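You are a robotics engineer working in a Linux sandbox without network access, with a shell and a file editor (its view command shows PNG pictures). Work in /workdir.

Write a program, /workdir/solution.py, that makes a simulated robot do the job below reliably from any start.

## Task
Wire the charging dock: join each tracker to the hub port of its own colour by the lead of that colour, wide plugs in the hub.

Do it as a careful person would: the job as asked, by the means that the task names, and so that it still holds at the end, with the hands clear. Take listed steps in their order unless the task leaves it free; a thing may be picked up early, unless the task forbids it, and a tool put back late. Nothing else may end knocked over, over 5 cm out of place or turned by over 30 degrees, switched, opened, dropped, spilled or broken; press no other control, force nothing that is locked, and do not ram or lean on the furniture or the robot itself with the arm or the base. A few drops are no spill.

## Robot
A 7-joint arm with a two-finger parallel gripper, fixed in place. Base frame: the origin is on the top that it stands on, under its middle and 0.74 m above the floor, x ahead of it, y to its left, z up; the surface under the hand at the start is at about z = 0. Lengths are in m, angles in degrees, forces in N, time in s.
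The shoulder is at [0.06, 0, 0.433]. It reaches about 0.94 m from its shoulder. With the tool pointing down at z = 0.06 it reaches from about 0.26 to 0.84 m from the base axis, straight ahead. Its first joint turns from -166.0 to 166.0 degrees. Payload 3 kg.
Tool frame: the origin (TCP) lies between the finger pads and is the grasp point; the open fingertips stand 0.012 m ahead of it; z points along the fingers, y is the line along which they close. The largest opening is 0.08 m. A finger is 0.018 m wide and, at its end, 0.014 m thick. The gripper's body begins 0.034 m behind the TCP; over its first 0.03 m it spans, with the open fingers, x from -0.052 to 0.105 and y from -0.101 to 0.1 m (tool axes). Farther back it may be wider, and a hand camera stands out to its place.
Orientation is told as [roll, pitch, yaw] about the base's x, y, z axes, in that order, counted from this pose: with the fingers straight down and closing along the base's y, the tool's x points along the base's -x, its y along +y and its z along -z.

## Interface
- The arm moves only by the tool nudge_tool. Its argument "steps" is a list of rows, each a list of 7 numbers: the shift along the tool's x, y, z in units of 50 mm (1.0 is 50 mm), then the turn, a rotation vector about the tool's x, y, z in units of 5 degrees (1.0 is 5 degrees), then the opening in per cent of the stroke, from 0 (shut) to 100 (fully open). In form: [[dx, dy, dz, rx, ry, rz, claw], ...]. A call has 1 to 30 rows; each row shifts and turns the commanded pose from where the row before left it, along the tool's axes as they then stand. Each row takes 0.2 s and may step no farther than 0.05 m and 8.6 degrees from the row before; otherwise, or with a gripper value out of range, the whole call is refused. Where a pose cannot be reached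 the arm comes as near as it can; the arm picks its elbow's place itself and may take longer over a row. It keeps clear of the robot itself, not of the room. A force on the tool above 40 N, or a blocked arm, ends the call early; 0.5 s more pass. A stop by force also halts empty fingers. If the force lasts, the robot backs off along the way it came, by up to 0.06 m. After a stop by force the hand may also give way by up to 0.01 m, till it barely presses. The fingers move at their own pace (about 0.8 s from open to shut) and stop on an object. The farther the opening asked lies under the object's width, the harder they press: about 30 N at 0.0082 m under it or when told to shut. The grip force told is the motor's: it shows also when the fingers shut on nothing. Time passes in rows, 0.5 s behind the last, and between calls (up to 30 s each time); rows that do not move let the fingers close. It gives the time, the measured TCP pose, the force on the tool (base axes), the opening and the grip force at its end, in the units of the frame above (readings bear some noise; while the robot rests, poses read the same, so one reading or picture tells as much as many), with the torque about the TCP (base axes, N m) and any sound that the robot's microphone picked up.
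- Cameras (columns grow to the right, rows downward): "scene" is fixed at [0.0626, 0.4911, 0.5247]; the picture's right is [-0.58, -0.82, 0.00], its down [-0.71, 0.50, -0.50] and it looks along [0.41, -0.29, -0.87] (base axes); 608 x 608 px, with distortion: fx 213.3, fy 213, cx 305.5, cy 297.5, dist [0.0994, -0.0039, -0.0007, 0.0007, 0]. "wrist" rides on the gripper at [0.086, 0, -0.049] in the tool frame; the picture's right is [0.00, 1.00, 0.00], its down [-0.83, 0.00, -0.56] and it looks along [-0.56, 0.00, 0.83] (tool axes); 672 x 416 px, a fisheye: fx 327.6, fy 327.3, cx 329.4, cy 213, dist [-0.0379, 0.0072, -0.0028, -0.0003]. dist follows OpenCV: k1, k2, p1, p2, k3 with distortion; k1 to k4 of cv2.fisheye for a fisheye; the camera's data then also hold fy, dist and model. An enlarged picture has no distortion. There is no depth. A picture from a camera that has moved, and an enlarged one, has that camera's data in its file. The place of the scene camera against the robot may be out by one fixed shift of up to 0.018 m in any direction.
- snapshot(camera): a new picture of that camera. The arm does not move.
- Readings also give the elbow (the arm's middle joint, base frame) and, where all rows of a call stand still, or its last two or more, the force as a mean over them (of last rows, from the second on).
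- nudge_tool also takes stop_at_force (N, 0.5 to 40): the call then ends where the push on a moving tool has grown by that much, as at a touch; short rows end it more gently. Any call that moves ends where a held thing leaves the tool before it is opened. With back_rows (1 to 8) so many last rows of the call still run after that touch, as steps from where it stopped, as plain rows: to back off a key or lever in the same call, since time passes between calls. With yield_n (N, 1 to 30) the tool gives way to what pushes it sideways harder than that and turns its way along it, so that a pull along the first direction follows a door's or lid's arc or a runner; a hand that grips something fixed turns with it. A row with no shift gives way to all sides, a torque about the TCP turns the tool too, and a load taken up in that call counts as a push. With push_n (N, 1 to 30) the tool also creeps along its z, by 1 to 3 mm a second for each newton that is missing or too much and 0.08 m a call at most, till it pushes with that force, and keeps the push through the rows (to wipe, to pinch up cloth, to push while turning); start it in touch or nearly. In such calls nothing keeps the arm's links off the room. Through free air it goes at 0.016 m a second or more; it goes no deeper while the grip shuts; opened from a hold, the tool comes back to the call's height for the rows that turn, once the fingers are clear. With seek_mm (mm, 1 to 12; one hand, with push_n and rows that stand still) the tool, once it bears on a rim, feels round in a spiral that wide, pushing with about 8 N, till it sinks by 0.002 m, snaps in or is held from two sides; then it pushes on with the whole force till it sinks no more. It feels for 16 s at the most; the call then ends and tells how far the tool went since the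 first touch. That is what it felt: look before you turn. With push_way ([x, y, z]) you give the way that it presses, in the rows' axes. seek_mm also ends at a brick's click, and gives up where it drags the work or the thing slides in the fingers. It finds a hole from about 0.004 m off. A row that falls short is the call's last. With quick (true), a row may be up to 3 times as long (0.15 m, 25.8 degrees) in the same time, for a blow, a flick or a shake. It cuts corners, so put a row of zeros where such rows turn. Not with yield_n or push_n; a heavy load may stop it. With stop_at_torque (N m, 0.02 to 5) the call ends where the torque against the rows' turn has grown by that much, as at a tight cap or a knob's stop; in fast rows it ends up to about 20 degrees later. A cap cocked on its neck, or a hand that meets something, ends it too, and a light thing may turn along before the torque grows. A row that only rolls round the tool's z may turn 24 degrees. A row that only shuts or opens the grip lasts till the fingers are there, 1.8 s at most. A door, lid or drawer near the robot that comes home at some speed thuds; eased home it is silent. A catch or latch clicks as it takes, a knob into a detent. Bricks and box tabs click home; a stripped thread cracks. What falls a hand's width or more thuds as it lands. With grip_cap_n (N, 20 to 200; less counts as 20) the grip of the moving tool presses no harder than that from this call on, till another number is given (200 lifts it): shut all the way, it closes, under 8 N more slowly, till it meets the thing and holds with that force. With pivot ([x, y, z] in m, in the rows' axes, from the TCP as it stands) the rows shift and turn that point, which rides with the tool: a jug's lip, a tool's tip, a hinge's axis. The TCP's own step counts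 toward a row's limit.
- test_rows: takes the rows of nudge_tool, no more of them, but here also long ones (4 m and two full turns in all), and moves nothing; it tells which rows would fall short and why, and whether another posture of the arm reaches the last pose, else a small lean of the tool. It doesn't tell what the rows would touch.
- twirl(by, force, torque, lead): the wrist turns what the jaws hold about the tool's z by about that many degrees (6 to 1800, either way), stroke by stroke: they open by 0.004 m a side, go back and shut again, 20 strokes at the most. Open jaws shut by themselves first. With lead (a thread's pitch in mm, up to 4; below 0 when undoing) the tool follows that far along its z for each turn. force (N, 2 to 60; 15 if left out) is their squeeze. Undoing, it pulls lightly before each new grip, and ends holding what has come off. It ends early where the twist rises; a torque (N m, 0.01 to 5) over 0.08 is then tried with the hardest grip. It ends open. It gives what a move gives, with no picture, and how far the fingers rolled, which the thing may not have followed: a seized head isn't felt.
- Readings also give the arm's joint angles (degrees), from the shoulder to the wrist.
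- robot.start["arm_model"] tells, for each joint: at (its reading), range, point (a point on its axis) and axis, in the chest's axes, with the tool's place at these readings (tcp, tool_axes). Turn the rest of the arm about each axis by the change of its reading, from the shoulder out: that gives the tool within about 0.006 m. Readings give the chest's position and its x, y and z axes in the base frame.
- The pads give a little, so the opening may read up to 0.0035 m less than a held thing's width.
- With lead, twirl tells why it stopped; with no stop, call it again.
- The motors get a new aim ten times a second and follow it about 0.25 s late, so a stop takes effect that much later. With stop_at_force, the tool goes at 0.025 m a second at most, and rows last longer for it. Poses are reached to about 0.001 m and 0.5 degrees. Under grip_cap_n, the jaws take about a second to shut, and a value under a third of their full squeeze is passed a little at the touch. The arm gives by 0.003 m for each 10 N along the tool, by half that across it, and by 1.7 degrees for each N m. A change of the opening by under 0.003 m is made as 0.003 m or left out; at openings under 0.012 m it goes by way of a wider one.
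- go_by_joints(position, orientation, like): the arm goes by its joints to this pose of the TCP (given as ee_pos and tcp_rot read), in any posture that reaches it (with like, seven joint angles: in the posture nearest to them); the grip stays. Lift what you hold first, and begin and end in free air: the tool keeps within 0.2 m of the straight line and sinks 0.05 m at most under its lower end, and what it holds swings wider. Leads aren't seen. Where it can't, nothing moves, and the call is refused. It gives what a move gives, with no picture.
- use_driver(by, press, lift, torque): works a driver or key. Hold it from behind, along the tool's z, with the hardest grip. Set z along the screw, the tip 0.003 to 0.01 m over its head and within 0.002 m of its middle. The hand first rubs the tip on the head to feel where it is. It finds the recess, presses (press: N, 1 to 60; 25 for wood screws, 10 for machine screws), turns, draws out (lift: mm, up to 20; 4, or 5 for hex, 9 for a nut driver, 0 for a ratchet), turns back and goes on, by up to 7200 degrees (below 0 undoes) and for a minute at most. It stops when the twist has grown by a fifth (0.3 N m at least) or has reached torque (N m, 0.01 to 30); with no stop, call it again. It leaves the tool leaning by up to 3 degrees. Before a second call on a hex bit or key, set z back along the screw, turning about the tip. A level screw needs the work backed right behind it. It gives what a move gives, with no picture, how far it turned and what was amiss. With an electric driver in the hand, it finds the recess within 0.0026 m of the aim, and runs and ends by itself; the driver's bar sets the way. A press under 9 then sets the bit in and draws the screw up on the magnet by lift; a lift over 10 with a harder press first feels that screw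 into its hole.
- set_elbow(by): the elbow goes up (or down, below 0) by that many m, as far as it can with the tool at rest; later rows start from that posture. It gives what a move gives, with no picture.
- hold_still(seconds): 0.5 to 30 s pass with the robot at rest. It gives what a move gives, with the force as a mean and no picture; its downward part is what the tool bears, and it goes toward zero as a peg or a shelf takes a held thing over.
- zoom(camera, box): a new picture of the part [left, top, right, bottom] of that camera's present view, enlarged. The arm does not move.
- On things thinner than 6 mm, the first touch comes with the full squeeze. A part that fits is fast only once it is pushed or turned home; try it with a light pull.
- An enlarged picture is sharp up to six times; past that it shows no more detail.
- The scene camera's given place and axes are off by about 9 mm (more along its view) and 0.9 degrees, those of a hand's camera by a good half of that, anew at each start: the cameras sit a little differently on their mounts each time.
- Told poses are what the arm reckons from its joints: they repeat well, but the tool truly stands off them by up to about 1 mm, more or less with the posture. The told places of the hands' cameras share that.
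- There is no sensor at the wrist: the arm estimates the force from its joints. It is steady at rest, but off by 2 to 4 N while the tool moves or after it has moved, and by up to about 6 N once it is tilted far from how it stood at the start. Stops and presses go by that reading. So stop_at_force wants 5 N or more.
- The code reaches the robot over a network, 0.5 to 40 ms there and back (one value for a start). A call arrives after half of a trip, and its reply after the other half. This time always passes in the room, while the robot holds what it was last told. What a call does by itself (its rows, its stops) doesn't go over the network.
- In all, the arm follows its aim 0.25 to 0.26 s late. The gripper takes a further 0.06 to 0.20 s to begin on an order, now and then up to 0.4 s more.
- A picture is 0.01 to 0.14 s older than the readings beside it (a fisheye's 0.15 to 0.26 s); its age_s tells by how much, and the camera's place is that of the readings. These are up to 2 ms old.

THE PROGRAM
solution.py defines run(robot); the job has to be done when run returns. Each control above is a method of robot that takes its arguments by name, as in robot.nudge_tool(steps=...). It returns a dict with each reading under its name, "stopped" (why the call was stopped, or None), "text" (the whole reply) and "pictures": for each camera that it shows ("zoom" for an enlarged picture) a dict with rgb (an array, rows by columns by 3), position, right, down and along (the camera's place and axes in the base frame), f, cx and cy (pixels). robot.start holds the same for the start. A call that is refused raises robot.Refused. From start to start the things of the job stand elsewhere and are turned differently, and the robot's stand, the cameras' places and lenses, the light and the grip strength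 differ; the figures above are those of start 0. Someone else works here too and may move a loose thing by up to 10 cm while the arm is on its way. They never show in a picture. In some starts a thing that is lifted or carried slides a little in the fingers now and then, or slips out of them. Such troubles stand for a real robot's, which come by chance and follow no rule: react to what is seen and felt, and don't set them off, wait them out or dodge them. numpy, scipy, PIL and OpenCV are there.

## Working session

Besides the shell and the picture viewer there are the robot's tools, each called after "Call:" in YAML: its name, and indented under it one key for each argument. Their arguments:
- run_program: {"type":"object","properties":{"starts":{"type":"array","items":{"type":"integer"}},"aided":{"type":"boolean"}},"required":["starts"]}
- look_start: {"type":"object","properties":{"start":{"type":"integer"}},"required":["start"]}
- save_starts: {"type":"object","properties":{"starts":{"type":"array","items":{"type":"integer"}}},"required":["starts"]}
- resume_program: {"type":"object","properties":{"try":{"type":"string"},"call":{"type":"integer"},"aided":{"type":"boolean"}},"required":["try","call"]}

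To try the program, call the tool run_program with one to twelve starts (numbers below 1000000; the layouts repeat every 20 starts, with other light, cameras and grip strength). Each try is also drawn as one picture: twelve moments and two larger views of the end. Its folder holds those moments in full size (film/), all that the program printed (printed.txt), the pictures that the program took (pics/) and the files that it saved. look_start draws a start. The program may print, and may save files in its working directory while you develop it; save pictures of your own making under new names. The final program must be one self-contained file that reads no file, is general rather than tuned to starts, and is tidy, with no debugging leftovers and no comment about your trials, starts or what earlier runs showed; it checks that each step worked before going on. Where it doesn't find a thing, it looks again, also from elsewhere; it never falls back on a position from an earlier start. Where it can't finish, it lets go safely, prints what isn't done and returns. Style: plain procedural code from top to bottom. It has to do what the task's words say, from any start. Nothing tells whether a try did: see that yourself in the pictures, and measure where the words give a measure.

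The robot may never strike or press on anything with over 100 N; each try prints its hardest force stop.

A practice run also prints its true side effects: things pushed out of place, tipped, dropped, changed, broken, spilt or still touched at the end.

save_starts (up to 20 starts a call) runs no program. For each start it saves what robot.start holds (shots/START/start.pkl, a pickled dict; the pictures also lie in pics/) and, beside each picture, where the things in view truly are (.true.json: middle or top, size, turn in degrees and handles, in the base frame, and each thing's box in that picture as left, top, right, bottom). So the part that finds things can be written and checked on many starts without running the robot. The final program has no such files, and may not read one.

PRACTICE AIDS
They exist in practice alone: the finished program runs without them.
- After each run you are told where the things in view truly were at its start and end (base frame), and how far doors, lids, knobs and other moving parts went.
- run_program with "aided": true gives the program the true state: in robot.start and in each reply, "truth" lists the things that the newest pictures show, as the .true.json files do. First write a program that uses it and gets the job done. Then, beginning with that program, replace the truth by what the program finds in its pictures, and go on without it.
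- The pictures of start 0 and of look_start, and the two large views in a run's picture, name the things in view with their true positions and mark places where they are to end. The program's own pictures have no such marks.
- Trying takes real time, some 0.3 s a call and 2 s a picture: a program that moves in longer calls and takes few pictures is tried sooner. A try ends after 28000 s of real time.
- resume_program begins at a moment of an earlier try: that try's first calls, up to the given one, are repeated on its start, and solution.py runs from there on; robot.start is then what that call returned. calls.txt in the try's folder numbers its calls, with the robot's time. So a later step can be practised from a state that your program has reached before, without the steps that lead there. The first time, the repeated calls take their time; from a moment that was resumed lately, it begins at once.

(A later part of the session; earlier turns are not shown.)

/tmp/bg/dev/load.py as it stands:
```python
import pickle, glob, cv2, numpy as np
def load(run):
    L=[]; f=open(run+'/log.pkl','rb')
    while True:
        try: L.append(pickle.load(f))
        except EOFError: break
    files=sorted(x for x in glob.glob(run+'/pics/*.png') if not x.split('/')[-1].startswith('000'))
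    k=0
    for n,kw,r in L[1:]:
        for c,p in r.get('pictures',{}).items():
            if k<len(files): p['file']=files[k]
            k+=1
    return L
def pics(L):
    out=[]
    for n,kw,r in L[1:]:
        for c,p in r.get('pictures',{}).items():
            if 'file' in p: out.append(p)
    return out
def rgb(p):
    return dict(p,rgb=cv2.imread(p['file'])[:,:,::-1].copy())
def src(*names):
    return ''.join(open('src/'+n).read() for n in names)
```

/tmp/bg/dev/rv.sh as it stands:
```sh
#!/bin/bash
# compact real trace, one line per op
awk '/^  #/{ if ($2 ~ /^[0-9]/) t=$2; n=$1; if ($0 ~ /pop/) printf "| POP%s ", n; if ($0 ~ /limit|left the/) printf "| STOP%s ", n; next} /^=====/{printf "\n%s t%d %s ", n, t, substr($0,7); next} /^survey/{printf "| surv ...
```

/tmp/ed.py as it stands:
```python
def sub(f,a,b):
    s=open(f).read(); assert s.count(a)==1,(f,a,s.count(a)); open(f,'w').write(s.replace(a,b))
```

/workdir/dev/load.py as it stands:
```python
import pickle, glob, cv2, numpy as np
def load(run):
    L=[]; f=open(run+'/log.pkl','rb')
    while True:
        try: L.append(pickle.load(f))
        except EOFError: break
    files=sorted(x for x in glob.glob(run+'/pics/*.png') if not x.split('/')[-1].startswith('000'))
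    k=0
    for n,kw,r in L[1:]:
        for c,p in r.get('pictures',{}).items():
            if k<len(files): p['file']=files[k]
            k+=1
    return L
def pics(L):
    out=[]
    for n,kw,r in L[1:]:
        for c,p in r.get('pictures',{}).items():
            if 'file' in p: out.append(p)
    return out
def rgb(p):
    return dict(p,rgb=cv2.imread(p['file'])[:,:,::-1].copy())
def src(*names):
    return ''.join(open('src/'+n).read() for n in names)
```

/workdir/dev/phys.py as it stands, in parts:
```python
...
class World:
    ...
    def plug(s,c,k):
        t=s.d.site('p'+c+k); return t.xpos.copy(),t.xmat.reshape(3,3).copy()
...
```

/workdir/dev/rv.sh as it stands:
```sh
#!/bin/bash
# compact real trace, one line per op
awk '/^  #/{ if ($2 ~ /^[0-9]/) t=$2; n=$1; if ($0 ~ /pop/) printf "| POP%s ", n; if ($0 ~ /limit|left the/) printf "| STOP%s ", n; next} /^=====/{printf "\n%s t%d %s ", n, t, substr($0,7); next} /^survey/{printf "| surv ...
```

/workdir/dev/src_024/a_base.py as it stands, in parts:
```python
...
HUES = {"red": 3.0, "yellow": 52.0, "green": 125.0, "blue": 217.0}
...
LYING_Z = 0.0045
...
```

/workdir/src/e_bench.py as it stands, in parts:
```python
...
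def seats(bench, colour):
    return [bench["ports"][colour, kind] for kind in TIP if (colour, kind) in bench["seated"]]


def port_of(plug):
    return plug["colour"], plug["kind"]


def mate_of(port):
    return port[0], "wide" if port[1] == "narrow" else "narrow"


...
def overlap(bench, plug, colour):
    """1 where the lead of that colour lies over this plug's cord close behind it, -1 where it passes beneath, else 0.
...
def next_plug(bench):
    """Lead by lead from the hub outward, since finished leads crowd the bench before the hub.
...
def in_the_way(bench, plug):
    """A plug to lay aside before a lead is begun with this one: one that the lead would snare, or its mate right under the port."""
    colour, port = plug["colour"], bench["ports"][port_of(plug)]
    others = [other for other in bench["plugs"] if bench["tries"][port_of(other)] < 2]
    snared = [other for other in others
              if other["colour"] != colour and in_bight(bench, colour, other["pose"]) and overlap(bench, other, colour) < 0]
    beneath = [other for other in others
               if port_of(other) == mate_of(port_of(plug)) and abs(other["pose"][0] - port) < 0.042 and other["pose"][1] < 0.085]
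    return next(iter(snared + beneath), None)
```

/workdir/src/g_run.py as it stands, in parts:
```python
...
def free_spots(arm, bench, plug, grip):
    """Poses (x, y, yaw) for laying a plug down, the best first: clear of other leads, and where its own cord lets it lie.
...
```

```bash
cd /workdir; cat dev/ci.py; python3 dev/ci.py runs/02[234]_* | tail -80
```

```text
# insertion attempts: hold, truth of the tip against the port just before the push, outcome
exec(open('dev/mp.py').read())
rows=[]
for run in ARGS:
    S=setup(run); L=S[0]; lines=open(run+'/trace.txt').read().split('\n'); n=0; cur=None; hold=None; att=None
    for l in lines:
        m=re.match(r'\s+#(\d+)',l)
        if m: n=int(m[1]); continue
        w=l.split()
        if l.startswith('====='): cur=(w[1],w[2]); k=0; att=None; hold='reseat'
        elif l.startswith('grip'): hold=w[1]
        elif l.startswith('in hand'):
            if att and att['n']==n: continue
            nums=[float(x) for x in re.findall(r'-?\d+\.?\d*',l)]
            att=dict(run=run[5:],n=n,port=cur,hold=hold,k=k,ls=nums[0],lv=nums[1:6],fs=nums[6],fr=nums[7:12],out=[]); k+=1; rows.append(att)
            try:
                T=truth_at(S,n)[cur]; arm,_=view_at(S,n); att['T']=T; att['tcp']=arm['pos']; att['axes']=arm['axes']
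                if L[n+1][0]=='nudge_tool' and ('push_n' in L[n+2][1] or L[n+2][1].get('stop_at_force')==34 or L[n+1][2]['stopped']):
                    T=truth_at(S,n+1)[cur]; p=np.radians(T[2]-90); ln=TIP[cur[1]]
                    att['err']=((T[0][0]-PORTS[cur])*1000,(T[0][2]+ln*np.sin(p)-PORT_Z)*1000,T[2]-90)
            except Exception as e: pass
        elif att and w and w[0] in('seek','press','short','seat','put'):
            if w[0]=='seat':
                if len([o for o in att['out'] if o.startswith('seat')])==0: att['out'].append('seat%s'%w[3])
            else: att['out'].append(w[0]+(w[1][:4] if w[0]!='put' else ''))
pickle.dump(rows,open('/tmp/ci.pkl','wb'))
for r in rows:
    if r['hold']=='collar': print(r['run'],r['n'],r['port'][0][0]+r['port'][1][0],r['k'],'L %.2f y%.1f'%(r['ls'],r['lv'][1]),'F %.2f y%.1f z%.1f p%d'%(r['fs'],*r['fr'][1:3],r['fr'][4]),'err',np.round(r.get('err',()),1),*r['out'])
022_start116 312 bw 0 L 0.41 y2.1 F 0.80 y-0.7 z8.0 p-394 err [] put
022_start116 335 bw 0 L 0.40 y2.7 F 0.74 y-0.7 z8.4 p-328 err [] put
022_start116 350 bw 0 L 0.39 y2.9 F 0.80 y-0.2 z8.1 p-372 err [] put
022_start116 364 bw 0 L 0.44 y3.0 F 0.75 y0.6 z6.8 p-317 err [] put
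022_start116 379 bw 0 L 0.44 y2.9 F 0.82 y0.9 z7.3 p-458 err [] put
022_start116 393 bw 0 L 0.40 y2.9 F 0.84 y-0.3 z9.4 p-443 err [] put
022_start116 408 bw 0 L 0.38 y3.1 F 0.83 y0.3 z8.0 p-380 err [] put
022_start116 422 bw 0 L 0.40 y3.6 F 0.77 y0.2 z8.2 p-320 err [] put
022_start116 437 bw 0 L 0.38 y2.8 F 0.79 y0.1 z8.6 p-429 err [] put
022_start116 451 bw 0 L 0.44 y2.3 F 0.81 y0.1 z6.8 p-392 err [] put
022_start117 161 rn 0 L 0.41 y-0.2 F 0.54 y4.8 z-5.7 p-218 err [ 0.4 -0.3  2. ] pressTrue seat0.73
022_start117 178 rw 0 L 0.90 y0.4 F 0.90 y0.4 z-0.0 p1 err [0.4 0.8 2. ] pressTrue seat0.82
022_start117 265 ww 0 L 1.00 y-0.1 F 1.03 y0.2 z0.3 p-49 err [ 0.4 -0.2  2. ] pressTrue seat0.98
022_start118 170 rw 0 L 0.81 y0.6 F 0.82 y2.0 z-2.0 p-9 err [-0.5  0.2  3. ] pressTrue seat0.8
022_start118 288 ww 0 L 1.04 y1.2 F 1.03 y-0.9 z0.3 p-210 err [-0.5  0.8  2. ] pressTrue seat0.96
023_start120 181 bw 0 L 0.92 y-0.6 F 0.92 y0.5 z-1.3 p-8 err [0.2 0.8 2. ] pressTrue seat0.82
023_start120 214 rw 0 L 0.92 y-2.9 F 0.92 y-2.0 z-1.0 p-10 err [ 0.2 -0.2  2. ] pressTrue seat0.71
023_start120 232 ww 0 L 1.02 y0.5 F 0.99 y0.0 z0.2 p13 err [ 0.2 -0.2  2. ] pressTrue seat0.98
023_start122 113 rw 0 L 0.86 y-0.5 F 0.85 y0.8 z-1.8 p-13 err [ 1.5 -0.2  2. ] pressTrue seat0.8
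023_start122 196 ww 0 L 1.02 y-0.3 F 1.01 y0.6 z-1.5 p-70 err [1.5 0.8 2. ] pressTrue seat0.97
023_start122 259 bw 0 L 0.90 y-0.5 F 0.90 y0.9 z-1.9 p-44 err [0.5 0.8 2. ] pressTrue seat0.73
023_start128 83 yw 0 L 0.91 y2.7 F 0.91 y2.0 z1.0 p26 err [-1.1  2.   5. ] pressTrue seat0.61
023_start128 127 rn 0 L 0.54 y1.4 F 0.63 y5.9 z-6.0 p-220 err [-1.1  1.   3. ] pressTrue seat0.57
023_start128 145 rw 0 L 0.92 y3.0 F 0.91 y2.6 z0.5 p-13 err [-0.1 -0.2  2. ] pressTrue seat0.62
023_start128 215 ww 0 L 1.02 y1.8 F 1.06 y0.8 z1.3 p-25 err [-0.1 -0.6  1. ] pressTrue seat0.97
023_start130 104 bw 0 L 0.86 y0.2 F 0.89 y1.2 z-1.4 p-19 err [ 0.7 -0.2  2. ] pressTrue seat0.81
023_start130 121 bn 0 L 0.88 y-0.2 F 0.85 y-0.6 z0.6 p0 err [0.7 0.7 2. ] pressTrue seat0.68
023_start130 159 rw 0 L 0.90 y0.4 F 0.90 y0.8 z-0.5 p0 err [0.7 2.2 3. ] pressTrue seat0.68
023_start130 218 ww 0 L 1.01 y0.0 F 0.92 y-0.8 z-0.3 p-99 err [ 0.7 -0.2  2. ] pressTrue seat0.97
023_start131 87 yw 0 L 0.91 y-0.8 F 0.91 y0.4 z-1.5 p-17 err [ 0.6 -0.2  2. ] pressTrue seat0.76
023_start131 179 rw 0 L 0.89 y0.9 F 0.90 y2.0 z-1.3 p-11 err [0.6 0.8 2. ] pressTrue seat0.79
023_start131 213 ww 0 L 0.75 y3.4 F 1.01 y-0.6 z5.2 p-101 err [ 0.6  3.8 -3. ] pressFals short10.5
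023_start131 217 ww 1 L 0.83 y4.0 F 1.05 y-1.2 z3.3 p-225 err [0.6 2.  5. ] seeksnap seat0.97
023_start133 129 rw 0 L 0.91 y0.0 F 0.91 y0.1 z-0.1 p-9 err [0.9 0.8 2. ] pressTrue seat0.74
023_start133 213 ww 0 L 1.01 y0.9 F 1.03 y-0.1 z1.3 p42 err [-0.1 -0.2  2. ] pressTrue seat0.96
023_start134 169 rw 0 L 0.92 y0.8 F 0.91 y0.7 z0.2 p-8 err [-0.7  0.8  2. ] pressTrue seat0.7
023_start134 186 ww 0 L 1.06 y0.9 F 1.03 y-0.4 z1.2 p-5 err [ 0.3 -0.2  2. ] pressTrue seat0.97
023_start135 183 rn 0 L 0.54 y-1.6 F 0.63 y2.7 z-6.0 p-186 err [-1.6  0.   3. ] pressFals short6.1
023_start135 187 rn 1 L 0.43 y-0.2 F 0.53 y3.6 z-5.7 p-296 err [-1.6  0.7  5. ] seek4.4 pressTrue seat0.65
023_start135 206 rw 0 L 0.69 y1.7 F 0.83 y2.8 z0.9 p198 err [0.4 1.2 3. ] seeksnap seat0.71
023_start135 251 ww 0 L 0.83 y2.5 F 1.00 y0.5 z3.7 p-162 err [-1.5  0.  -5. ] pressFals short8.1
023_start135 255 ww 1 L 0.86 y1.8 F 0.99 y-2.3 z2.6 p-226 err [-0.6 -0.4  4. ] seek3.3 pressTrue seat0.97
023_start136 125 bw 0 L 0.39 y0.5 F 0.85 y-1.8 z7.3 p-393 err [] put
023_start136 189 rw 0 L 0.89 y-1.5 F 0.90 y-0.1 z-1.8 p-5 err [-0.3 -0.2  2. ] pressTrue seat0.8
023_start136 207 ww 0 L 1.03 y-1.0 F 1.04 y0.3 z-1.4 p1 err [-0.3 -0.2  2. ] pressTrue seat0.98
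023_start136 245 wn 0 L 0.95 y0.1 F 0.98 y-1.6 z1.4 p-101 err [-0.3  0.3 -2. ] pressTrue seat0.97
023_start138 118 rw 0 L 0.79 y0.1 F 0.87 y1.0 z-1.7 p14 err [0.9 2.8 2. ] pressTrue seat0.76
023_start138 165 bw 0 L 0.91 y-0.4 F 0.91 y0.5 z-1.1 p-22 err [ 0.9 -0.6  1. ] pressTrue seat0.79
023_start138 197 ww 0 L 0.93 y-3.6 F 1.00 y-2.6 z-1.5 p-30 err [0.9 0.8 2. ] pressTrue seat0.99
024_start140 164 rw 0 L 0.89 y0.6 F 0.89 y2.1 z-1.7 p-16 err [-0.1 -0.2  2. ] pressTrue seat0.77
024_start140 196 ww 0 L 0.97 y4.1 F 1.10 y1.6 z1.2 p-163 err [-1.1  0.4 -4. ] pressTrue seat0.98
024_start142 122 rw 0 L 0.89 y1.5 F 0.89 y2.1 z-0.7 p-11 err [-0.6 -0.2  2. ] pressTrue seat0.76
024_start142 193 ww 0 L 1.08 y-1.4 F 1.07 y-1.5 z0.1 p-21 err [-1.6  0.8  2. ] pressTrue seat0.96
024_start145 191 rw 0 L 0.79 y-1.7 F 0.90 y-0.7 z-0.6 p-87 err [0.7 3.  5. ] seek9.0 pressFals short9.8
024_start145 197 rw 1 L 0.81 y0.1 F 0.85 y0.7 z-1.0 p-69 err [-0.3  5.1  8. ] seek-23.
024_start145 219 ww 0 L 1.02 y-0.4 F 1.02 y0.2 z-0.7 p15 err [-0.3  0.8  2. ] pressTrue seat0.97
024_start145 282 rw 0 L 0.88 y0.5 F 0.91 y1.3 z-1.0 p-12 err [-0.3  1.2  3. ] pressTrue seat0.79
024_start148 84 yw 0 L 0.91 y1.9 F 0.91 y2.0 z-0.2 p-5 err [ 0.6 -0.2  2. ] pressTrue seat0.73
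024_start148 118 rw 0 L 0.91 y1.7 F 0.91 y2.1 z-0.4 p-2 err [-0.4 -0.2  2. ] pressTrue seat0.8
024_start148 135 rn 0 L 0.91 y1.3 F 0.92 y0.3 z1.4 p1 err [0.6 0.  3. ] pressTrue seat0.6
024_start148 318 ww 0 L 1.04 y2.0 F 1.03 y1.0 z0.9 p22 err [0.6 0.4 1. ] pressTrue seat0.98
024_start149 160 rw 0 L 0.89 y1.2 F 0.91 y2.8 z-2.1 p-13 err [-0.7 -0.2  2. ] pressTrue seat0.77
024_start149 192 ww 0 L 0.87 y2.8 F 1.06 y1.9 z0.5 p-92 err [-1.7  0.2 -2. ] pressTrue seat0.96
024_start154 130 rw 0 L 0.90 y-0.9 F 0.91 y0.2 z-1.5 p-2 err [ 0.4 -0.2  2. ] pressTrue seat0.81
024_start154 217 ww 0 L 0.97 y-1.0 F 0.97 y-0.3 z-1.6 p-71 err [ 0.4 -0.2  2. ] pressTrue seat0.98
024_start155 149 rn 0 L 0.49 y0.2 F 0.57 y4.7 z-5.2 p-215 err [ 0.9 -0.3  2. ] pressTrue seat0.69
024_start155 166 rw 0 L 0.92 y-0.4 F 0.92 y-0.4 z-0.1 p-3 err [ 0.9 -0.2  2. ] pressTrue seat0.8
024_start155 184 ww 0 L 1.03 y0.5 F 0.83 y0.2 z0.3 p-48 err [-0.1  0.2  3. ] pressTrue seat0.99
024_start156 128 bw 0 L 0.41 y1.2 F 0.90 y-1.6 z8.5 p-391 err [ 0.2 -2.   0. ] seek2.3 pressFals short-0.8 seat0.03
024_start156 161 bw 0 L 0.51 y8.6 F 0.54 y3.4 z4.7 p186 err [] put
024_start156 226 rw 0 L 0.90 y-1.0 F 0.90 y-0.1 z-1.1 p-14 err [ 0.2 -0.2  2. ] pressTrue seat0.71
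024_start156 243 ww 0 L 0.97 y0.0 F 0.95 y-1.3 z0.8 p-29 err [0.2 0.8 2. ] pressTrue seat0.96
024_start156 276 wn 0 L 0.98 y2.2 F 1.00 y-1.5 z4.3 p14 err [0.2 5.  3. ] pressFals short7.5
024_start156 280 wn 1 L 0.97 y0.8 F 1.01 y0.4 z0.2 p-78 err [0.2 3.1 6. ] seek-1.6 pressFals short-1.6 pressFals seat0.02
024_start156 387 bn 0 L 0.24 y2.9 F 0.55 y3.6 z-2.6 p-382 err [ 0.2 -1.   3. ] seek3.8 pressTrue seat0.6
024_start156 601 bw 0 L 0.39 y4.7 F 0.38 y6.0 z0.1 p-185 err [] put
024_start157 187 rw 0 L 0.91 y0.0 F 0.91 y0.7 z-1.0 p-11 err [2.2 0.8 2. ] pressTrue seat0.66
024_start157 243 ww 0 L 0.99 y-0.5 F 0.98 y-0.3 z-0.2 p8 err [1.2 0.2 3. ] pressTrue seat0.98
024_start158 98 rw 0 L 0.91 y-0.3 F 0.91 y0.7 z-1.2 p-18 err [ 0.6 -0.2  2. ] pressTrue seat0.79
024_start158 165 ww 0 L 1.01 y-0.5 F 1.04 y-0.9 z0.4 p-38 err [0.6 0.8 2. ] pressTrue seat0.97
```

```bash
cd /workdir; cat /tmp/t.py; cat /tmp/ed.py; ls -la /tmp/benches.pkl; cat dev/lay.py; cat dev/rs.sh
```

```text
import sys; sys.argv=sys.argv[:1]
exec(open('dev/rp.py').read().split("if __name__")[0])
B=pickle.load(open('/tmp/benches.pkl','rb'))
nm=lambda p:p['colour'][0]+p['kind'][0]
for run in sorted(B,key=lambda r:int(r.split('start')[1])%20):
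    b=B[run]; o='%2d %s'%(int(run.split('start')[1])%20,run[5:])
    while b['plugs']:
        p=next_plug(b); w=in_the_way(b,p)
        if w:
            b['waiting']=port_of(p); b['plugs']=[q for q in b['plugs'] if q is not w]; b['tries'][port_of(w)]+=1
            s=free_spots(None,b,w,dict(cord=0))[0]; b['plugs'].append(dict(w,pose=np.r_[s[0],s[1],LYING_Z,s[2],0])); b['waiting']=None; b['moved']=port_of(p)
            o+=' (%s->%d %d %d)'%(nm(w),s[0]*1000,s[1]*1000,np.degrees(s[2])+90); continue
        o+=' '+nm(p); b['plugs']=[q for q in b['plugs'] if q is not p]; b['seated'].add(port_of(p)); b['moved']=None
        if len(seats(b,p['colour']))==2: b['map'][p['colour']]*=0
    print(o)
def sub(f,a,b):
    s=open(f).read(); assert s.count(a)==1,(f,a,s.count(a)); open(f,'w').write(s.replace(a,b))
-rw-r--r-- 1 agent agent 146203342 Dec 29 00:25 /tmp/benches.pkl
import json,glob,pickle,sys; sys.path.insert(0,'dev')
from load import *
exec(src('a_base.py','b_arm.py','c_dock.py'))
def layout(s):
    d={}
    for f in glob.glob(f'shots/{s}/pics/*.true.json'):
        j=json.load(open(f))
        L=j if isinstance(j,list) else [v for v in j.values() if isinstance(v,list)][0]
        for t in L: d[t['name']]=t
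    st=pickle.load(open(f'shots/{s}/start.pkl','rb'))
    hub=find_hub(make_view(st['pictures']['wrist'])) or find_hub(make_view(st['pictures']['scene']))
    if not hub: return d,0,0,{'order':['?']}
    m=hub['middle']; hx=min((0.275,0.325,0.375),key=lambda x:abs(x-m[0])); fy=min((0.221,0.271),key=lambda y:abs(y-m[1]-0.012))
    return d,hx,fy,hub
if __name__=='__main__':
  for s in range(20):
    d,hx,fy,hub=layout(s); o=f'{s:2d} {hx} {fy} '+''.join(c[0] for c in hub['order'])
    for c in ('white','blue','green','yellow','red'):
        o+=' |'+c[0]
        for k in ('narrow','wide'):
            t=d.get(f'{k} {c} plug')
            o+=' (%4d %3d %3d)'%((t['centre'][0]-hx)*1000,(t['centre'][1]-fy)*1000,(t['yaw']+360)%360-180) if t else ' (            )'
    print(o,[ (k,round((t['centre'][0]-hx)*1000),round((t['centre'][1]-fy)*1000)) for k,t in d.items() if 'plug' not in k and 'lead' not in k])
#!/bin/bash
# shorter real trace
dev/rv.sh $1 2000 | sed -E 's/\| in hand (wide|narrow) ([0-9.]+) \[[^]]*\] ([0-9.]+) \[[^ ]+ [^ ]+ [^ ]+ [^ ]+ ([^]]*)\]/| ih \2 \3 p\4/g; s/seek snap ([-0-9.]+) \[[^]]*\]/SNAP/g; s/stopped in row [0-9]+: the force on the tool changed[^[]*\[[^]]*\]/stop/g; s/\| seat [a-z]+ [a-z]+ ([0-9.]+) \[[^ ]+ ([^ ]+) [^ ]+ ([^ ]+) [^]]*\]/| s \1 \2 \3/g; s/^\| calibration.*//' | cut -c1-${2:-330}
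```

```bash
cd /workdir; python3 dev/lay.py | cut -c1-200; dev/rs.sh runs/024_start156 260 | head -24; dev/rs.sh runs/023_start136 260 | head -20
```

```text
 0 0.275 0.271 grywb |w (-295  52   5) (-235  56   5) |b (-180 111  -8) (-133 107  -7) |g ( -70  65  14) ( -11  74  17) |y (  88  50 -27) ( 141  22 -27) |r ( 188 117 -22) ( 243  92 -22) []
 1 0.375 0.271 grywb |w (-277  57  -3) (-218  52  -3) |b (-168 131 -25) (-120  63 -21) |g ( -72  84  15) ( -14  99  16) |y (  51  81   6) ( 110  86   6) |r ( 173  61  -7) ( 232  51  -7) []
 2 0 0 ? |w ( -14 374   2) (  46 375   2) |b (  83 356   1) ( 143 356   1) |g ( 202 364 -35) ( 250 329 -35) |y ( 382 319  -9) ( 441 309  -9) |r ( 351 439   0) ( 411 438   0) []
 3 0.325 0.221 grywb |w (-305  80  16) (-247  97  16) |b (-192 104 -18) (-136  84 -18) |g ( -81  45   2) ( -21  45   2) |y (  32  20   4) (  92  22   4) |r ( 148  96 -29) ( 201  64 -29) [('cooler', -4
 4 0 0 ? |w (  76 317 -19) ( 132 296 -19) |b ( 214 317   4) ( 274 320   4) |g ( 292 385 -20) ( 347 373 -25) |y ( 408 315   8) ( 467 322  12) |r ( 522 352 -17) ( 579 333 -17) []
 5 0 0 ? |w (  76 338  28) ( 129 365  28) |b ( 179 323   7) ( 239 329   7) |g ( 297 344   0) ( 357 343   0) |y ( 412 412 -38) ( 458 375 -31) |r ( 528 326   1) ( 588 329   4) []
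 6 0 0 ? |w (   6 272  31) (  58 302  31) |b ( 155 287 -10) ( 214 276 -10) |g ( 264 267 -13) ( 313 246 -10) |y ( 370 249  25) ( 419 288  29) |r ( 516 247  35) ( 566 281  35) []
 7 0.375 0.271 grywb |w (-230  42 -15) (-172  25 -15) |b (-160  91  17) (-101 108  17) |g ( -52  78  -1) (   7  76  -1) |y (  48  57  -1) ( 108  54   2) |r ( 151  29  33) ( 195  72  28) [('cooler', -4
 8 0.275 0.221 grywb |w (-285  43  21) (-228  62  21) |b (-177 125 -17) (-120 107 -17) |g (  36  39   3) (  96  41   3) |y ( -37 122  -5) (  21 116  -5) |r (  84 143  10) ( 143 151  10) [('cooler', -4
 9 0 0 ? |w ( -17 258  33) (  34 290  33) |b ( 158 277 -20) ( 212 248 -26) |g ( 226 314   8) ( 280 328   6) |y ( 330 322 -11) ( 389 309 -11) |r ( 433 316  -5) ( 493 309  -5) []
10 0.375 0.271 grywb |w (-303  85  13) (-244  97  13) |b ( -90  98  -9) ( -31  88  -9) |g (   8  36 -11) (  67  23 -11) |y (  32 118 -11) (  92 104 -11) |r ( 147 108 -32) ( 196  75 -32) []
11 0.375 0.271 grywb |w (-309  40  13) (-250  52  13) |b (-172  45  26) (-117  71  26) |g (  33  47   2) (  93  48   2) |y ( -30 143  16) (  28 159  16) |r ( 182  92   4) ( 242  95   4) [('cooler', -4
12 0.375 0.271 grywb |w (-271 138  17) (-213 154  17) |b (-182  44  -2) (-122  41  -2) |g ( -19  29  -4) (  39  24  -4) |y (  66  97 -18) ( 121  79 -14) |r ( 180  56  17) ( 232  89  18) []
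13 0.375 0.271 grywb |w (-264 133 -26) (-211 104 -26) |b (-158  85   5) ( -99  91   9) |g (  13  41  16) (  71  56  16) |y ( -27 169 -24) (  25 137 -24) |r (  77 132  16) ( 134 149  16) [('cooler', -4
14 0 0 ? |w (  79 364  36) ( 128 398  36) |b ( 212 340 -11) ( 270 327 -11) |g ( 306 353   0) ( 366 352   0) |y ( 469 313  -5) ( 529 306  -5) |r ( 510 399  -2) ( 570 395  -2) []
15 0.325 0.271 grywb |w (-279 132 -26) (-225 104 -26) |b (-152  47   5) ( -92  52   5) |g ( -40  50 -11) (  18  37 -13) |y (  81  20  14) ( 140  35  16) |r ( 184  62  13) ( 242  73  13) [('cooler', -4
16 0 0 ? |w (  54 342  21) ( 110 363  21) |b ( 227 305 -12) ( 285 292 -12) |g ( 321 296  -1) ( 381 294  -1) |y ( 451 310 -10) ( 510 298 -10) |r ( 544 376   1) ( 604 376   1) []
17 0 0 ? |w (  80 337 -19) ( 136 316 -19) |b ( 208 332   0) ( 268 330   0) |g ( 316 305  10) ( 375 314  10) |y ( 436 391 -10) ( 489 362  -8) |r ( 542 371  27) ( 595 400  29) []
18 0.375 0.271 grywb |w (-284 121 -14) (-227 104  -6) |b (-168 115   4) (-122 108   1) |g ( -63  86  23) (  -8 108  25) |y (  73  65 -28) ( 125  36 -28) |r (  69 159   3) ( 129 160   3) []
19 0.375 0.271 grywb |w (-273  96  30) (-221 126  30) |b (-169  80  14) (-109  94  14) |g (  25  62  21) (  79  90  18) |y ( -30 145   8) (  31 153  10) |r ( 148 112  34) ( 197 144  34) []

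#22 t29 green narrow 0.95 [-54.4 24.4] -2 -0.36 | grip body at 0 tilt 25 open 18 out [0. 1.] price 0.05 | ih 0.92 0.92 p2.9 | press True True 0.0113 [-2.8, 14.7, -1.1] | s 0.76 -1.4 -16.4 
#40 t56 green wide 0.98 [-34.5 37.2] 52 0.31 | grip body at 0 tilt 14 roll -11 open 22 price 0.33 | ih 0.78 0.83 p-56.4 | press True True 0.0146 [0.3, 15.8, 1.5] | s 0.88 -1.4 -9.4 
#55 t80 yellow narrow 0.86 [75.7 37.7] -10 -0.3 | grip body at 0 tilt 14 open 18 price 0.00 | ih 0.84 0.79 p-85.3 | press True True 0.0113 [-0.3, 15.8, -0.7] | s 0.53 0.1 5.9 
#71 t104 yellow wide 0.89 [134.8 26.7] -14 0.32 | grip body at 0 tilt 14 roll 4 open 22 price 0.12 | ih 0.85 0.82 p-27.9 | press False True 0.0151 [-0.1, 27.0, -1.4] | short 6.2 | ih 0.87 0.88 p-9.3 | seek 3.4 [-0.0001, -0.0029, -0.0009] | press False True 0.0
#98 t148 blue wide 0.95 [-90.2 21.] -12 0.36 | grip any at -24 tilt 30 open 12 out [0. 6.] price 3.66 | put down [-35. 100.] 17 
#110 t166 blue wide 0.74 [-26. 98.5] 41 0.2 | grip body at 0 tilt 14 open 22 price 0.00 | take failed 0.9 0.0173 | pat 14.5 
#120 t182 blue wide 0.74 [-25.6 96.5] 44 0.19 | grip collar at -23 tilt 7 open 12 run-in -2 price 0.63 | ih 0.41 0.9 p-391.2 | ih 0.18 0.67 p-219.3 | STOP#130 | seek 2.3 [0.0025, -0.0051, -0.0006] | press False True 0.0 [-0.8, 24.0, -0.6] | short -0.8 | s 0.03
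#144 t218 blue wide 0.83 [30.7 177.] 50 0.35 | grip body at 0 tilt 25 turn 10 open 26 price 0.23 | take failed -0.3 0.017 | pat 8.6 
#154 t234 blue wide 0.81 [35.7 185.1] 66 0.32 | grip collar at -23 tilt 7 open 22 run-in 12 price 1.10 | ih 0.51 0.54 p186.5 | ih 0.36 0.43 p79.7 | put down [-20. 170.] -34 
#168 t256 blue wide 0.96 [-8.9 166.6] 5 0.49 | grip body at 0 tilt 14 open 22 price 0.01 | ih 0.66 0.81 p124.1 | SNAP | s 0.73 -0.8 13.6 
#182 t278 blue narrow 0.78 [153.4 207.4] 67 -0.25 | grip body at -5 tilt 14 open 18 out [-17. 7.] price 0.36 | ih 0.87 0.78 p-69.2 | press False True 0.0113 [-2.5, 19.8, -4.5] | short 1.5 | press True False 0.0043 [-2.1, 3.9, 3.6] | s 0.62 -0.7 -22.4 
#203 t314 red narrow 0.9 [167.6 104.4] 0 -0.43 | grip body at 0 tilt 14 open 18 price 0.00 | ih 0.86 0.79 p-72.6 | press True True 0.0113 [-0.2, 14.8, -0.5] | s 0.61 -1. 11.6 
#218 t333 red wide 0.93 [227.3 98.9] 33 0.36 | grip collar at -23 tilt 7 open 12 run-in -2 price 0.50 | ih 0.9 0.9 p-14.3 | press True True 0.0046 [-0.4, 25.6, 0.0] | s 0.71 -1.3 1.7 
#235 t360 white wide 0.78 [-265. 91.9] 21 0.45 | grip collar at -23 tilt 7 open 12 run-in -2 price 0.57 | ih 0.97 0.95 p-29.8 | ih 0.88 0.85 p-183.8 | press True True 0.0046 [0.7, 29.3, -0.6] | s 0.96 -0.6 0.3 
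#254 t390 white narrow 0.83 [-221.8 108.7] -68 -0.16 | grip cord at -100 tilt 7 turn 9 open 12 out [70. -2.] price 4.87 | arch 0.96 [-2. -1. 7.] 
#267 t413 white narrow 0.75 [-140.5 138.] -69 -0.25 | grip collar at -23 tilt 7 open 12 run-in -2 out [44. 17.] price 1.10 | ih 0.98 1.0 p14.3 | press False False 0.0051 [0.4, 5.4, 0.1] | short 7.5 | ih 0.97 1.01 p-78.7 | seek -1.6 [0.0061, -0.0084, -0.0012] |
#322 t503 white narrow 0.42 [-168.2 15.] -33 True -0.37 | grip any at -12 tilt 30 turn 14 roll 4 open 21 out [0. 7.] price 3.95 | take failed -0.2 0.0 
#330 t516 white narrow 0.0 [-189.7 14.2] -52 0.0 | grip cord at -140 tilt 20 turn 4 open 12 out [21. 45.] price 11.55 | arch 0.39 [-0. 1. 17.] | take failed -0.1 0.0022 | STOP#340 | POP#342 | STOP#342 | s 0.52 -0.5 56.3 | s 0.03 -1.4 22.1 | s 0.88 1.7 92.1 | s
#355 t555 blue narrow 0.83 [-47.6 162.3] 69 0.4 | grip body at 0 tilt 25 open 18 price 0.89 | take failed 2.4 0.0151 | pat 6.4 | s 0.74 -1.3 -50.6 | s 0.17 -5.3 21.3 | s 0.88 -0.3 22.8 | s 0.67 -0.7 1.8 | s 0.71 -0.3 42. | s 0.61 0.6 -24.3 | s 0.62 0. 64.7 | s
#379 t596 blue narrow 0.78 [-309.3 77.9] 29 -0.19 | grip collar at -23 tilt 7 open 12 run-in -2 price 1.33 | ih 0.24 0.55 p-382.2 | ih 0.68 0.95 p-170.5 | seek 3.8 [0.0013, -0.0003, 0.0018] | press True True 0.0043 [0.6, 32.7, 1.0] | s 0.6 -1.1 -24.3 
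#398 t642 blue wide 0.64 [-34.2 157.8] 24 True -0.2 | grip rolling at -1 tilt 2 roll 16 open 17 price 1.30 | take failed 9.2 0.0084 
#407 t659 blue wide 0.71 [-23.5 159.7] 32 True -0.13 | grip rolling at 0 tilt 9 roll -16 open 17 price 2.00 | take failed 10.3 0.0084 
#416 t678 blue wide 0.76 [-30.4 155.5] 32 True -0.15 | grip any at 10 tilt 7 turn -14 open 21 price 3.58 | put down [-20. 100.] 17 

#24 t32 green narrow 0.97 [-54.3 24.6] -2 -0.4 | grip body at 0 tilt 25 open 18 price 0.05 | ih 0.9 0.91 p-7.3 | press True True 0.0114 [2.8, 11.7, -0.6] | s 0.83 -0.7 -12. 
#42 t57 green wide 0.98 [-34.2 37.1] 52 0.3 | grip body at 0 tilt 14 roll -11 open 22 price 0.33 | ih 0.76 0.83 p-77.8 | SNAP | s 0.95 -1.1 -7.5 
#56 t86 yellow wide 0.93 [135.1 28.] -10 0.48 | grip body at 0 tilt 14 open 22 price 0.00 | ih 0.86 0.87 p17.5 | press True True 0.015 [3.4, 14.0, -1.4] | s 0.87 0.6 9.2 
#72 t109 yellow narrow 0.87 [69.8 37.] 43 -0.33 | grip body at 0 tilt 14 roll -11 open 18 price 0.33 | ih 0.84 0.82 p-10.4 | press False True 0.0112 [7.4, 16.9, -3.9] | short 2.9 | press True True 0.0051 [3.1, 26.0, -0.4] | s 0.59 -0.3 40.3 
#92 t139 blue wide 0.97 [-90.3 21.6] -12 0.34 | grip any at -24 tilt 30 open 12 out [0. 5.] price 3.66 | put down [-35. 100.] 17 
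#104 t156 blue wide 0.85 [-27.7 94.8] 59 0.29 | grip body at 0 tilt 25 open 22 price 0.05 | ih 0.37 0.93 p-390. | put down [-5. 145.] 34 
#118 t177 blue wide 0.79 [-4. 147.3] 33 0.21 | grip collar at -23 tilt 7 open 12 run-in -2 price 0.57 | ih 0.39 0.85 p-393.1 | ih 0.1 0.45 p-304.4 | put down [-5. 100.] 17 
#132 t196 blue wide 0.79 [-4.2 99.5] 22 0.22 | grip body at 0 tilt 25 turn 10 open 26 price 0.23 | ih 0.44 0.93 p-426.3 | SNAP | s 0.81 -0.7 -1.2 
#146 t222 blue narrow 0.92 [-131.4 23.] -25 -0.35 | grip body at 0 tilt 14 roll 8 open 18 price 0.24 | ih 0.68 0.8 p-136.5 | SNAP | s 0.71 -0.1 31.6 
#161 t257 red narrow 0.92 [168.1 104.5] 1 -0.35 | grip body at 0 tilt 14 open 18 price 0.00 | ih 0.84 0.78 p-44.6 | press False True 0.0114 [0.4, 15.8, -2.5] | short 1.0 | press True True 0.0046 [5.0, 30.3, -1.4] | s 0.68 -1.1 20.8 
#180 t284 red wide 0.95 [227.9 99.7] 41 0.49 | grip collar at -23 tilt 7 open 12 run-in -2 price 0.50 | ih 0.89 0.9 p-5.3 | press True True 0.0047 [2.2, 25.7, 0.0] | s 0.8 -0.6 -3.6 
#198 t314 white wide 0.81 [-264.7 91.7] 21 0.33 | grip collar at -23 tilt 7 open 12 run-in -2 out [-3. 7.] price 0.56 | STOP#201 | ih 1.03 1.04 p1.2 | ih 0.87 0.88 p24.9 | press True True 0.0046 [2.8, 24.4, -1.2] | s 0.98 -1. -5. 
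#218 t345 white narrow 0.76 [-225.2 106.7] -68 -0.27 | grip body at -2 tilt 35 open 18 run-in 33 price 4.35 | take failed 3.5 
#224 t357 white narrow 0.76 [-224.8 108.2] -72 -0.36 | grip body at -3 tilt 14 roll 4 open 18 run-in 34 price 4.76 | ih 0.95 1.03 p-144.1 | put down [-140. 80.] -34 
#238 t380 white narrow 0.89 [-135.2 87.9] -36 -0.35 | grip collar at -23 tilt 7 open 12 run-in -2 price 0.79 | ih 0.95 0.98 p-101.4 | press True True 0.0051 [2.6, 27.1, -2.8] | s 0.97 -0.8 -12.7 | s 0.93 -0.3 -53. | s 0.85 -1.2 -8.6 | s 0.77 -0. -39.8 | s 0.82
```

```bash
cd /workdir; cat > /tmp/t.py <<'E'
import sys; sys.argv=sys.argv[:1]
exec(open('dev/rp.py').read().split("if __name__")[0])
B=pickle.load(open('/tmp/benches.pkl','rb'))
nm=lambda p:p['colour'][0]+p['kind'][0]
for run in sorted(B,key=lambda r:int(r.split('start')[1])%20):
    b=B[run]; o='%2d %s'%(int(run.split('start')[1])%20,run[5:])
    b['overlaps']={(upper, plug["colour"]) for plug in b["plugs"] for upper in HUES if upper != plug["colour"] and overlap(b, plug, upper) > 0}
    while b['plugs']:
        p=next_plug(b); w=in_the_way(b,p)
        if w:
            b['waiting']=port_of(p); b['plugs']=[q for q in b['plugs'] if q is not w]; b['tries'][port_of(w)]+=1
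            s=free_spots(None,b,w,dict(cord=0))[0]; b['plugs'].append(dict(w,pose=np.r_[s[0],s[1],LYING_Z,s[2],0])); b['waiting']=None; b['moved']=port_of(p)
            o+=' (%s %d %d->%d %d %d)'%(nm(w),*(w['pose'][:2]*1000),s[0]*1000,s[1]*1000,np.degrees(s[2])+90); continue
        o+=' '+nm(p); b['plugs']=[q for q in b['plugs'] if q is not p]; b['seated'].add(port_of(p)); b['moved']=None
        if len(seats(b,p['colour']))==2: b['map'][p['colour']]*=0
    print(o)
E
python3 /tmp/t.py > /tmp/t_before.txt; python3 - <<'E'
import sys; sys.path.insert(0,'/tmp')
from ed import sub
sub('/workdir/src/e_bench.py','''    """A plug to lay aside before a lead is begun with this one: one that the lead would snare, or its mate right under the port."""''',
'''    """A plug to lay aside before this one is plugged in: one that its lead would snare, or one that lies under its port."""''')
sub('/workdir/src/e_bench.py','''    beneath = [other for other in others
               if port_of(other) == mate_of(port_of(plug)) and abs(other["pose"][0] - port) < 0.042 and other["pose"][1] < 0.085]
''','''    beneath = [other for other in others if port_of(other) != port_of(plug) and abs(other["pose"][0] - port) < 0.042
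               and other["pose"][1] < (0.085 if other["colour"] == colour else 0.045)]
''')
E
python3 /tmp/t.py > /tmp/t_after.txt; cat /tmp/t_before.txt; diff /tmp/t_before.txt /tmp/t_after.txt
```

```text
 0 022_start100 gn gw yn yw bw bn rn rw ww wn
 1 014_start41 gn gw yn yw bw bn rn rw ww wn
 1 013_start21 gn gw yn yw bw bn rn rw ww wn
 2 022_start102 gn gw (yw 165 38->250 60 0) yn yw rw rn bw bn ww wn
 2 019_start82 gn gw (yw 165 38->250 60 0) yn yw rw rn bw bn ww wn
 2 018_start62 gn gw (yw 165 37->250 60 0) yn yw rw rn bw bn ww wn
 3 019_start83 gn gw yn yw bw bn rn rw ww wn
 3 014_start43 gn gw yn yw bw bn rn rw ww wn
 4 015_start44 gn gw yn yw bw bn rn rw ww wn
 5 018_start65 gn gw yn yw bw bn rn rw ww wn
 6 014_start46 gn gw yn yw bw bn rn rw ww wn
 7 022_start107 gn gw yn yw bw bn rn rw ww wn
 7 015_start47 gn gw yn yw bw bn rn rw ww wn
 8 019_start88 gn gw yw yn rw rn bw bn ww wn
 8 018_start68 gn gw yw yn rw rn bw bn ww wn
 8 013_start28 gn gw yw yn rw rn bw bn ww wn
 9 022_start109 gn gw yn yw bw bn rn rw ww wn
10 015_start50 gn gw bw bn yn yw rn rw ww wn
11 019_start91 gn gw yw yn bw bn rn rw ww wn
12 013_start32 gn gw yn yw bw bn rn rw ww wn
13 019_start93 gn gw yw yn rw rn bw bn ww wn
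13 018_start73 gn gw yw yn rw rn bw bn ww wn
14 022_start114 gn gw (rn 133 127->70 170 -17) (yw 153 36->250 60 0) yn yw rn rw bw bn ww wn
15 022_start115 gn gw yn yw bw bn rn rw ww wn
16 022_start116 gn gw yn yw bw bn rn rw ww wn
17 022_start117 gn gw yn yw bw bn rn rw ww wn
18 022_start118 gn gw yn yw rw rn bw bn ww wn
18 019_start98 gn gw yn yw rw rn bw bn ww wn
19 018_start79 yw yn gn gw bw bn rn rw ww wn
9c9
<  4 015_start44 gn gw yn yw bw bn rn rw ww wn
---
>  4 015_start44 (ww -243 24->-229 145 0) (wn -300 44->-260 100 17) gn gw yn yw bw bn rn rw ww wn
11,17c11,17
<  6 014_start46 gn gw yn yw bw bn rn rw ww wn
<  7 022_start107 gn gw yn yw bw bn rn rw ww wn
<  7 015_start47 gn gw yn yw bw bn rn rw ww wn
<  8 019_start88 gn gw yw yn rw rn bw bn ww wn
<  8 018_start68 gn gw yw yn rw rn bw bn ww wn
<  8 013_start28 gn gw yw yn rw rn bw bn ww wn
<  9 022_start109 gn gw yn yw bw bn rn rw ww wn
---
>  6 014_start46 gn gw (rn 191 26->175 100 0) yn yw bw bn rn rw ww wn
>  7 022_start107 (wn -230 40->-260 100 0) gn gw (rn 151 29->10 120 -34) yn yw rn rw bw bn ww wn
>  7 015_start47 (wn -231 41->-260 100 0) gn gw (rn 151 29->10 120 -34) yn yw rn rw bw bn ww wn
>  8 019_start88 (wn -283 43->-260 120 0) gn gw yw yn rw rn bw bn ww wn
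>  8 018_start68 (wn -284 40->-260 120 0) gn gw yw yn rw rn bw bn ww wn
>  8 013_start28 (wn -284 42->-260 120 0) gn gw yw yn rw rn bw bn ww wn
>  9 022_start109 (wn -291 35->-260 170 17) gn (bw -63 28->-4 60 17) gw bw bn yn yw rn rw ww wn
25c25
< 16 022_start116 gn gw yn yw bw bn rn rw ww wn
---
> 16 022_start116 gn (bw -90 20->-19 100 17) gw (yn 75 38->55 120 0) bw bn yn yw rn rw ww wn
```

```bash
cd /workdir; cat dev/mont.py; python3 dev/mont.py runs/023_start136 92 104 118 132; ls runs/023_start136 runs/023_start136/film
```

```text
import sys; sys.path.insert(0,'dev')
from load import *
run=sys.argv[1]; L=load(run)
ims=[]
for a in sys.argv[2:]:
    n=int(a)
    while not any('file' in p for p in L[n][2].get('pictures',{}).values()) or L[n][0] not in('zoom','snapshot'): n+=1
    p=list(L[n][2]['pictures'].values())[0]
    im=cv2.imread(p['file']); s=600/im.shape[0]; im=cv2.resize(im,(600,600),interpolation=cv2.INTER_AREA)
    cv2.putText(im,'#%d'%n,(5,22),0,0.8,(0,0,255),2); ims.append(im)
c=min(3,len(ims))
while len(ims)%c: ims.append(0*ims[0])
cv2.imwrite('/tmp/m.png',np.vstack([np.hstack(ims[i:i+c]) for i in range(0,len(ims),c)]))
runs/023_start136:
calls.txt
film
film.png
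log.pkl
pics
printed.txt
solution.py
trace.txt

runs/023_start136/film:
00_0s.png
01_25s.png
02_46s.png
03_71s.png
04_98s.png
05_121s.png
06_155s.png
07_184s.png
08_230s.png
09_294s.png
10_348s.png
11_413s.png
```

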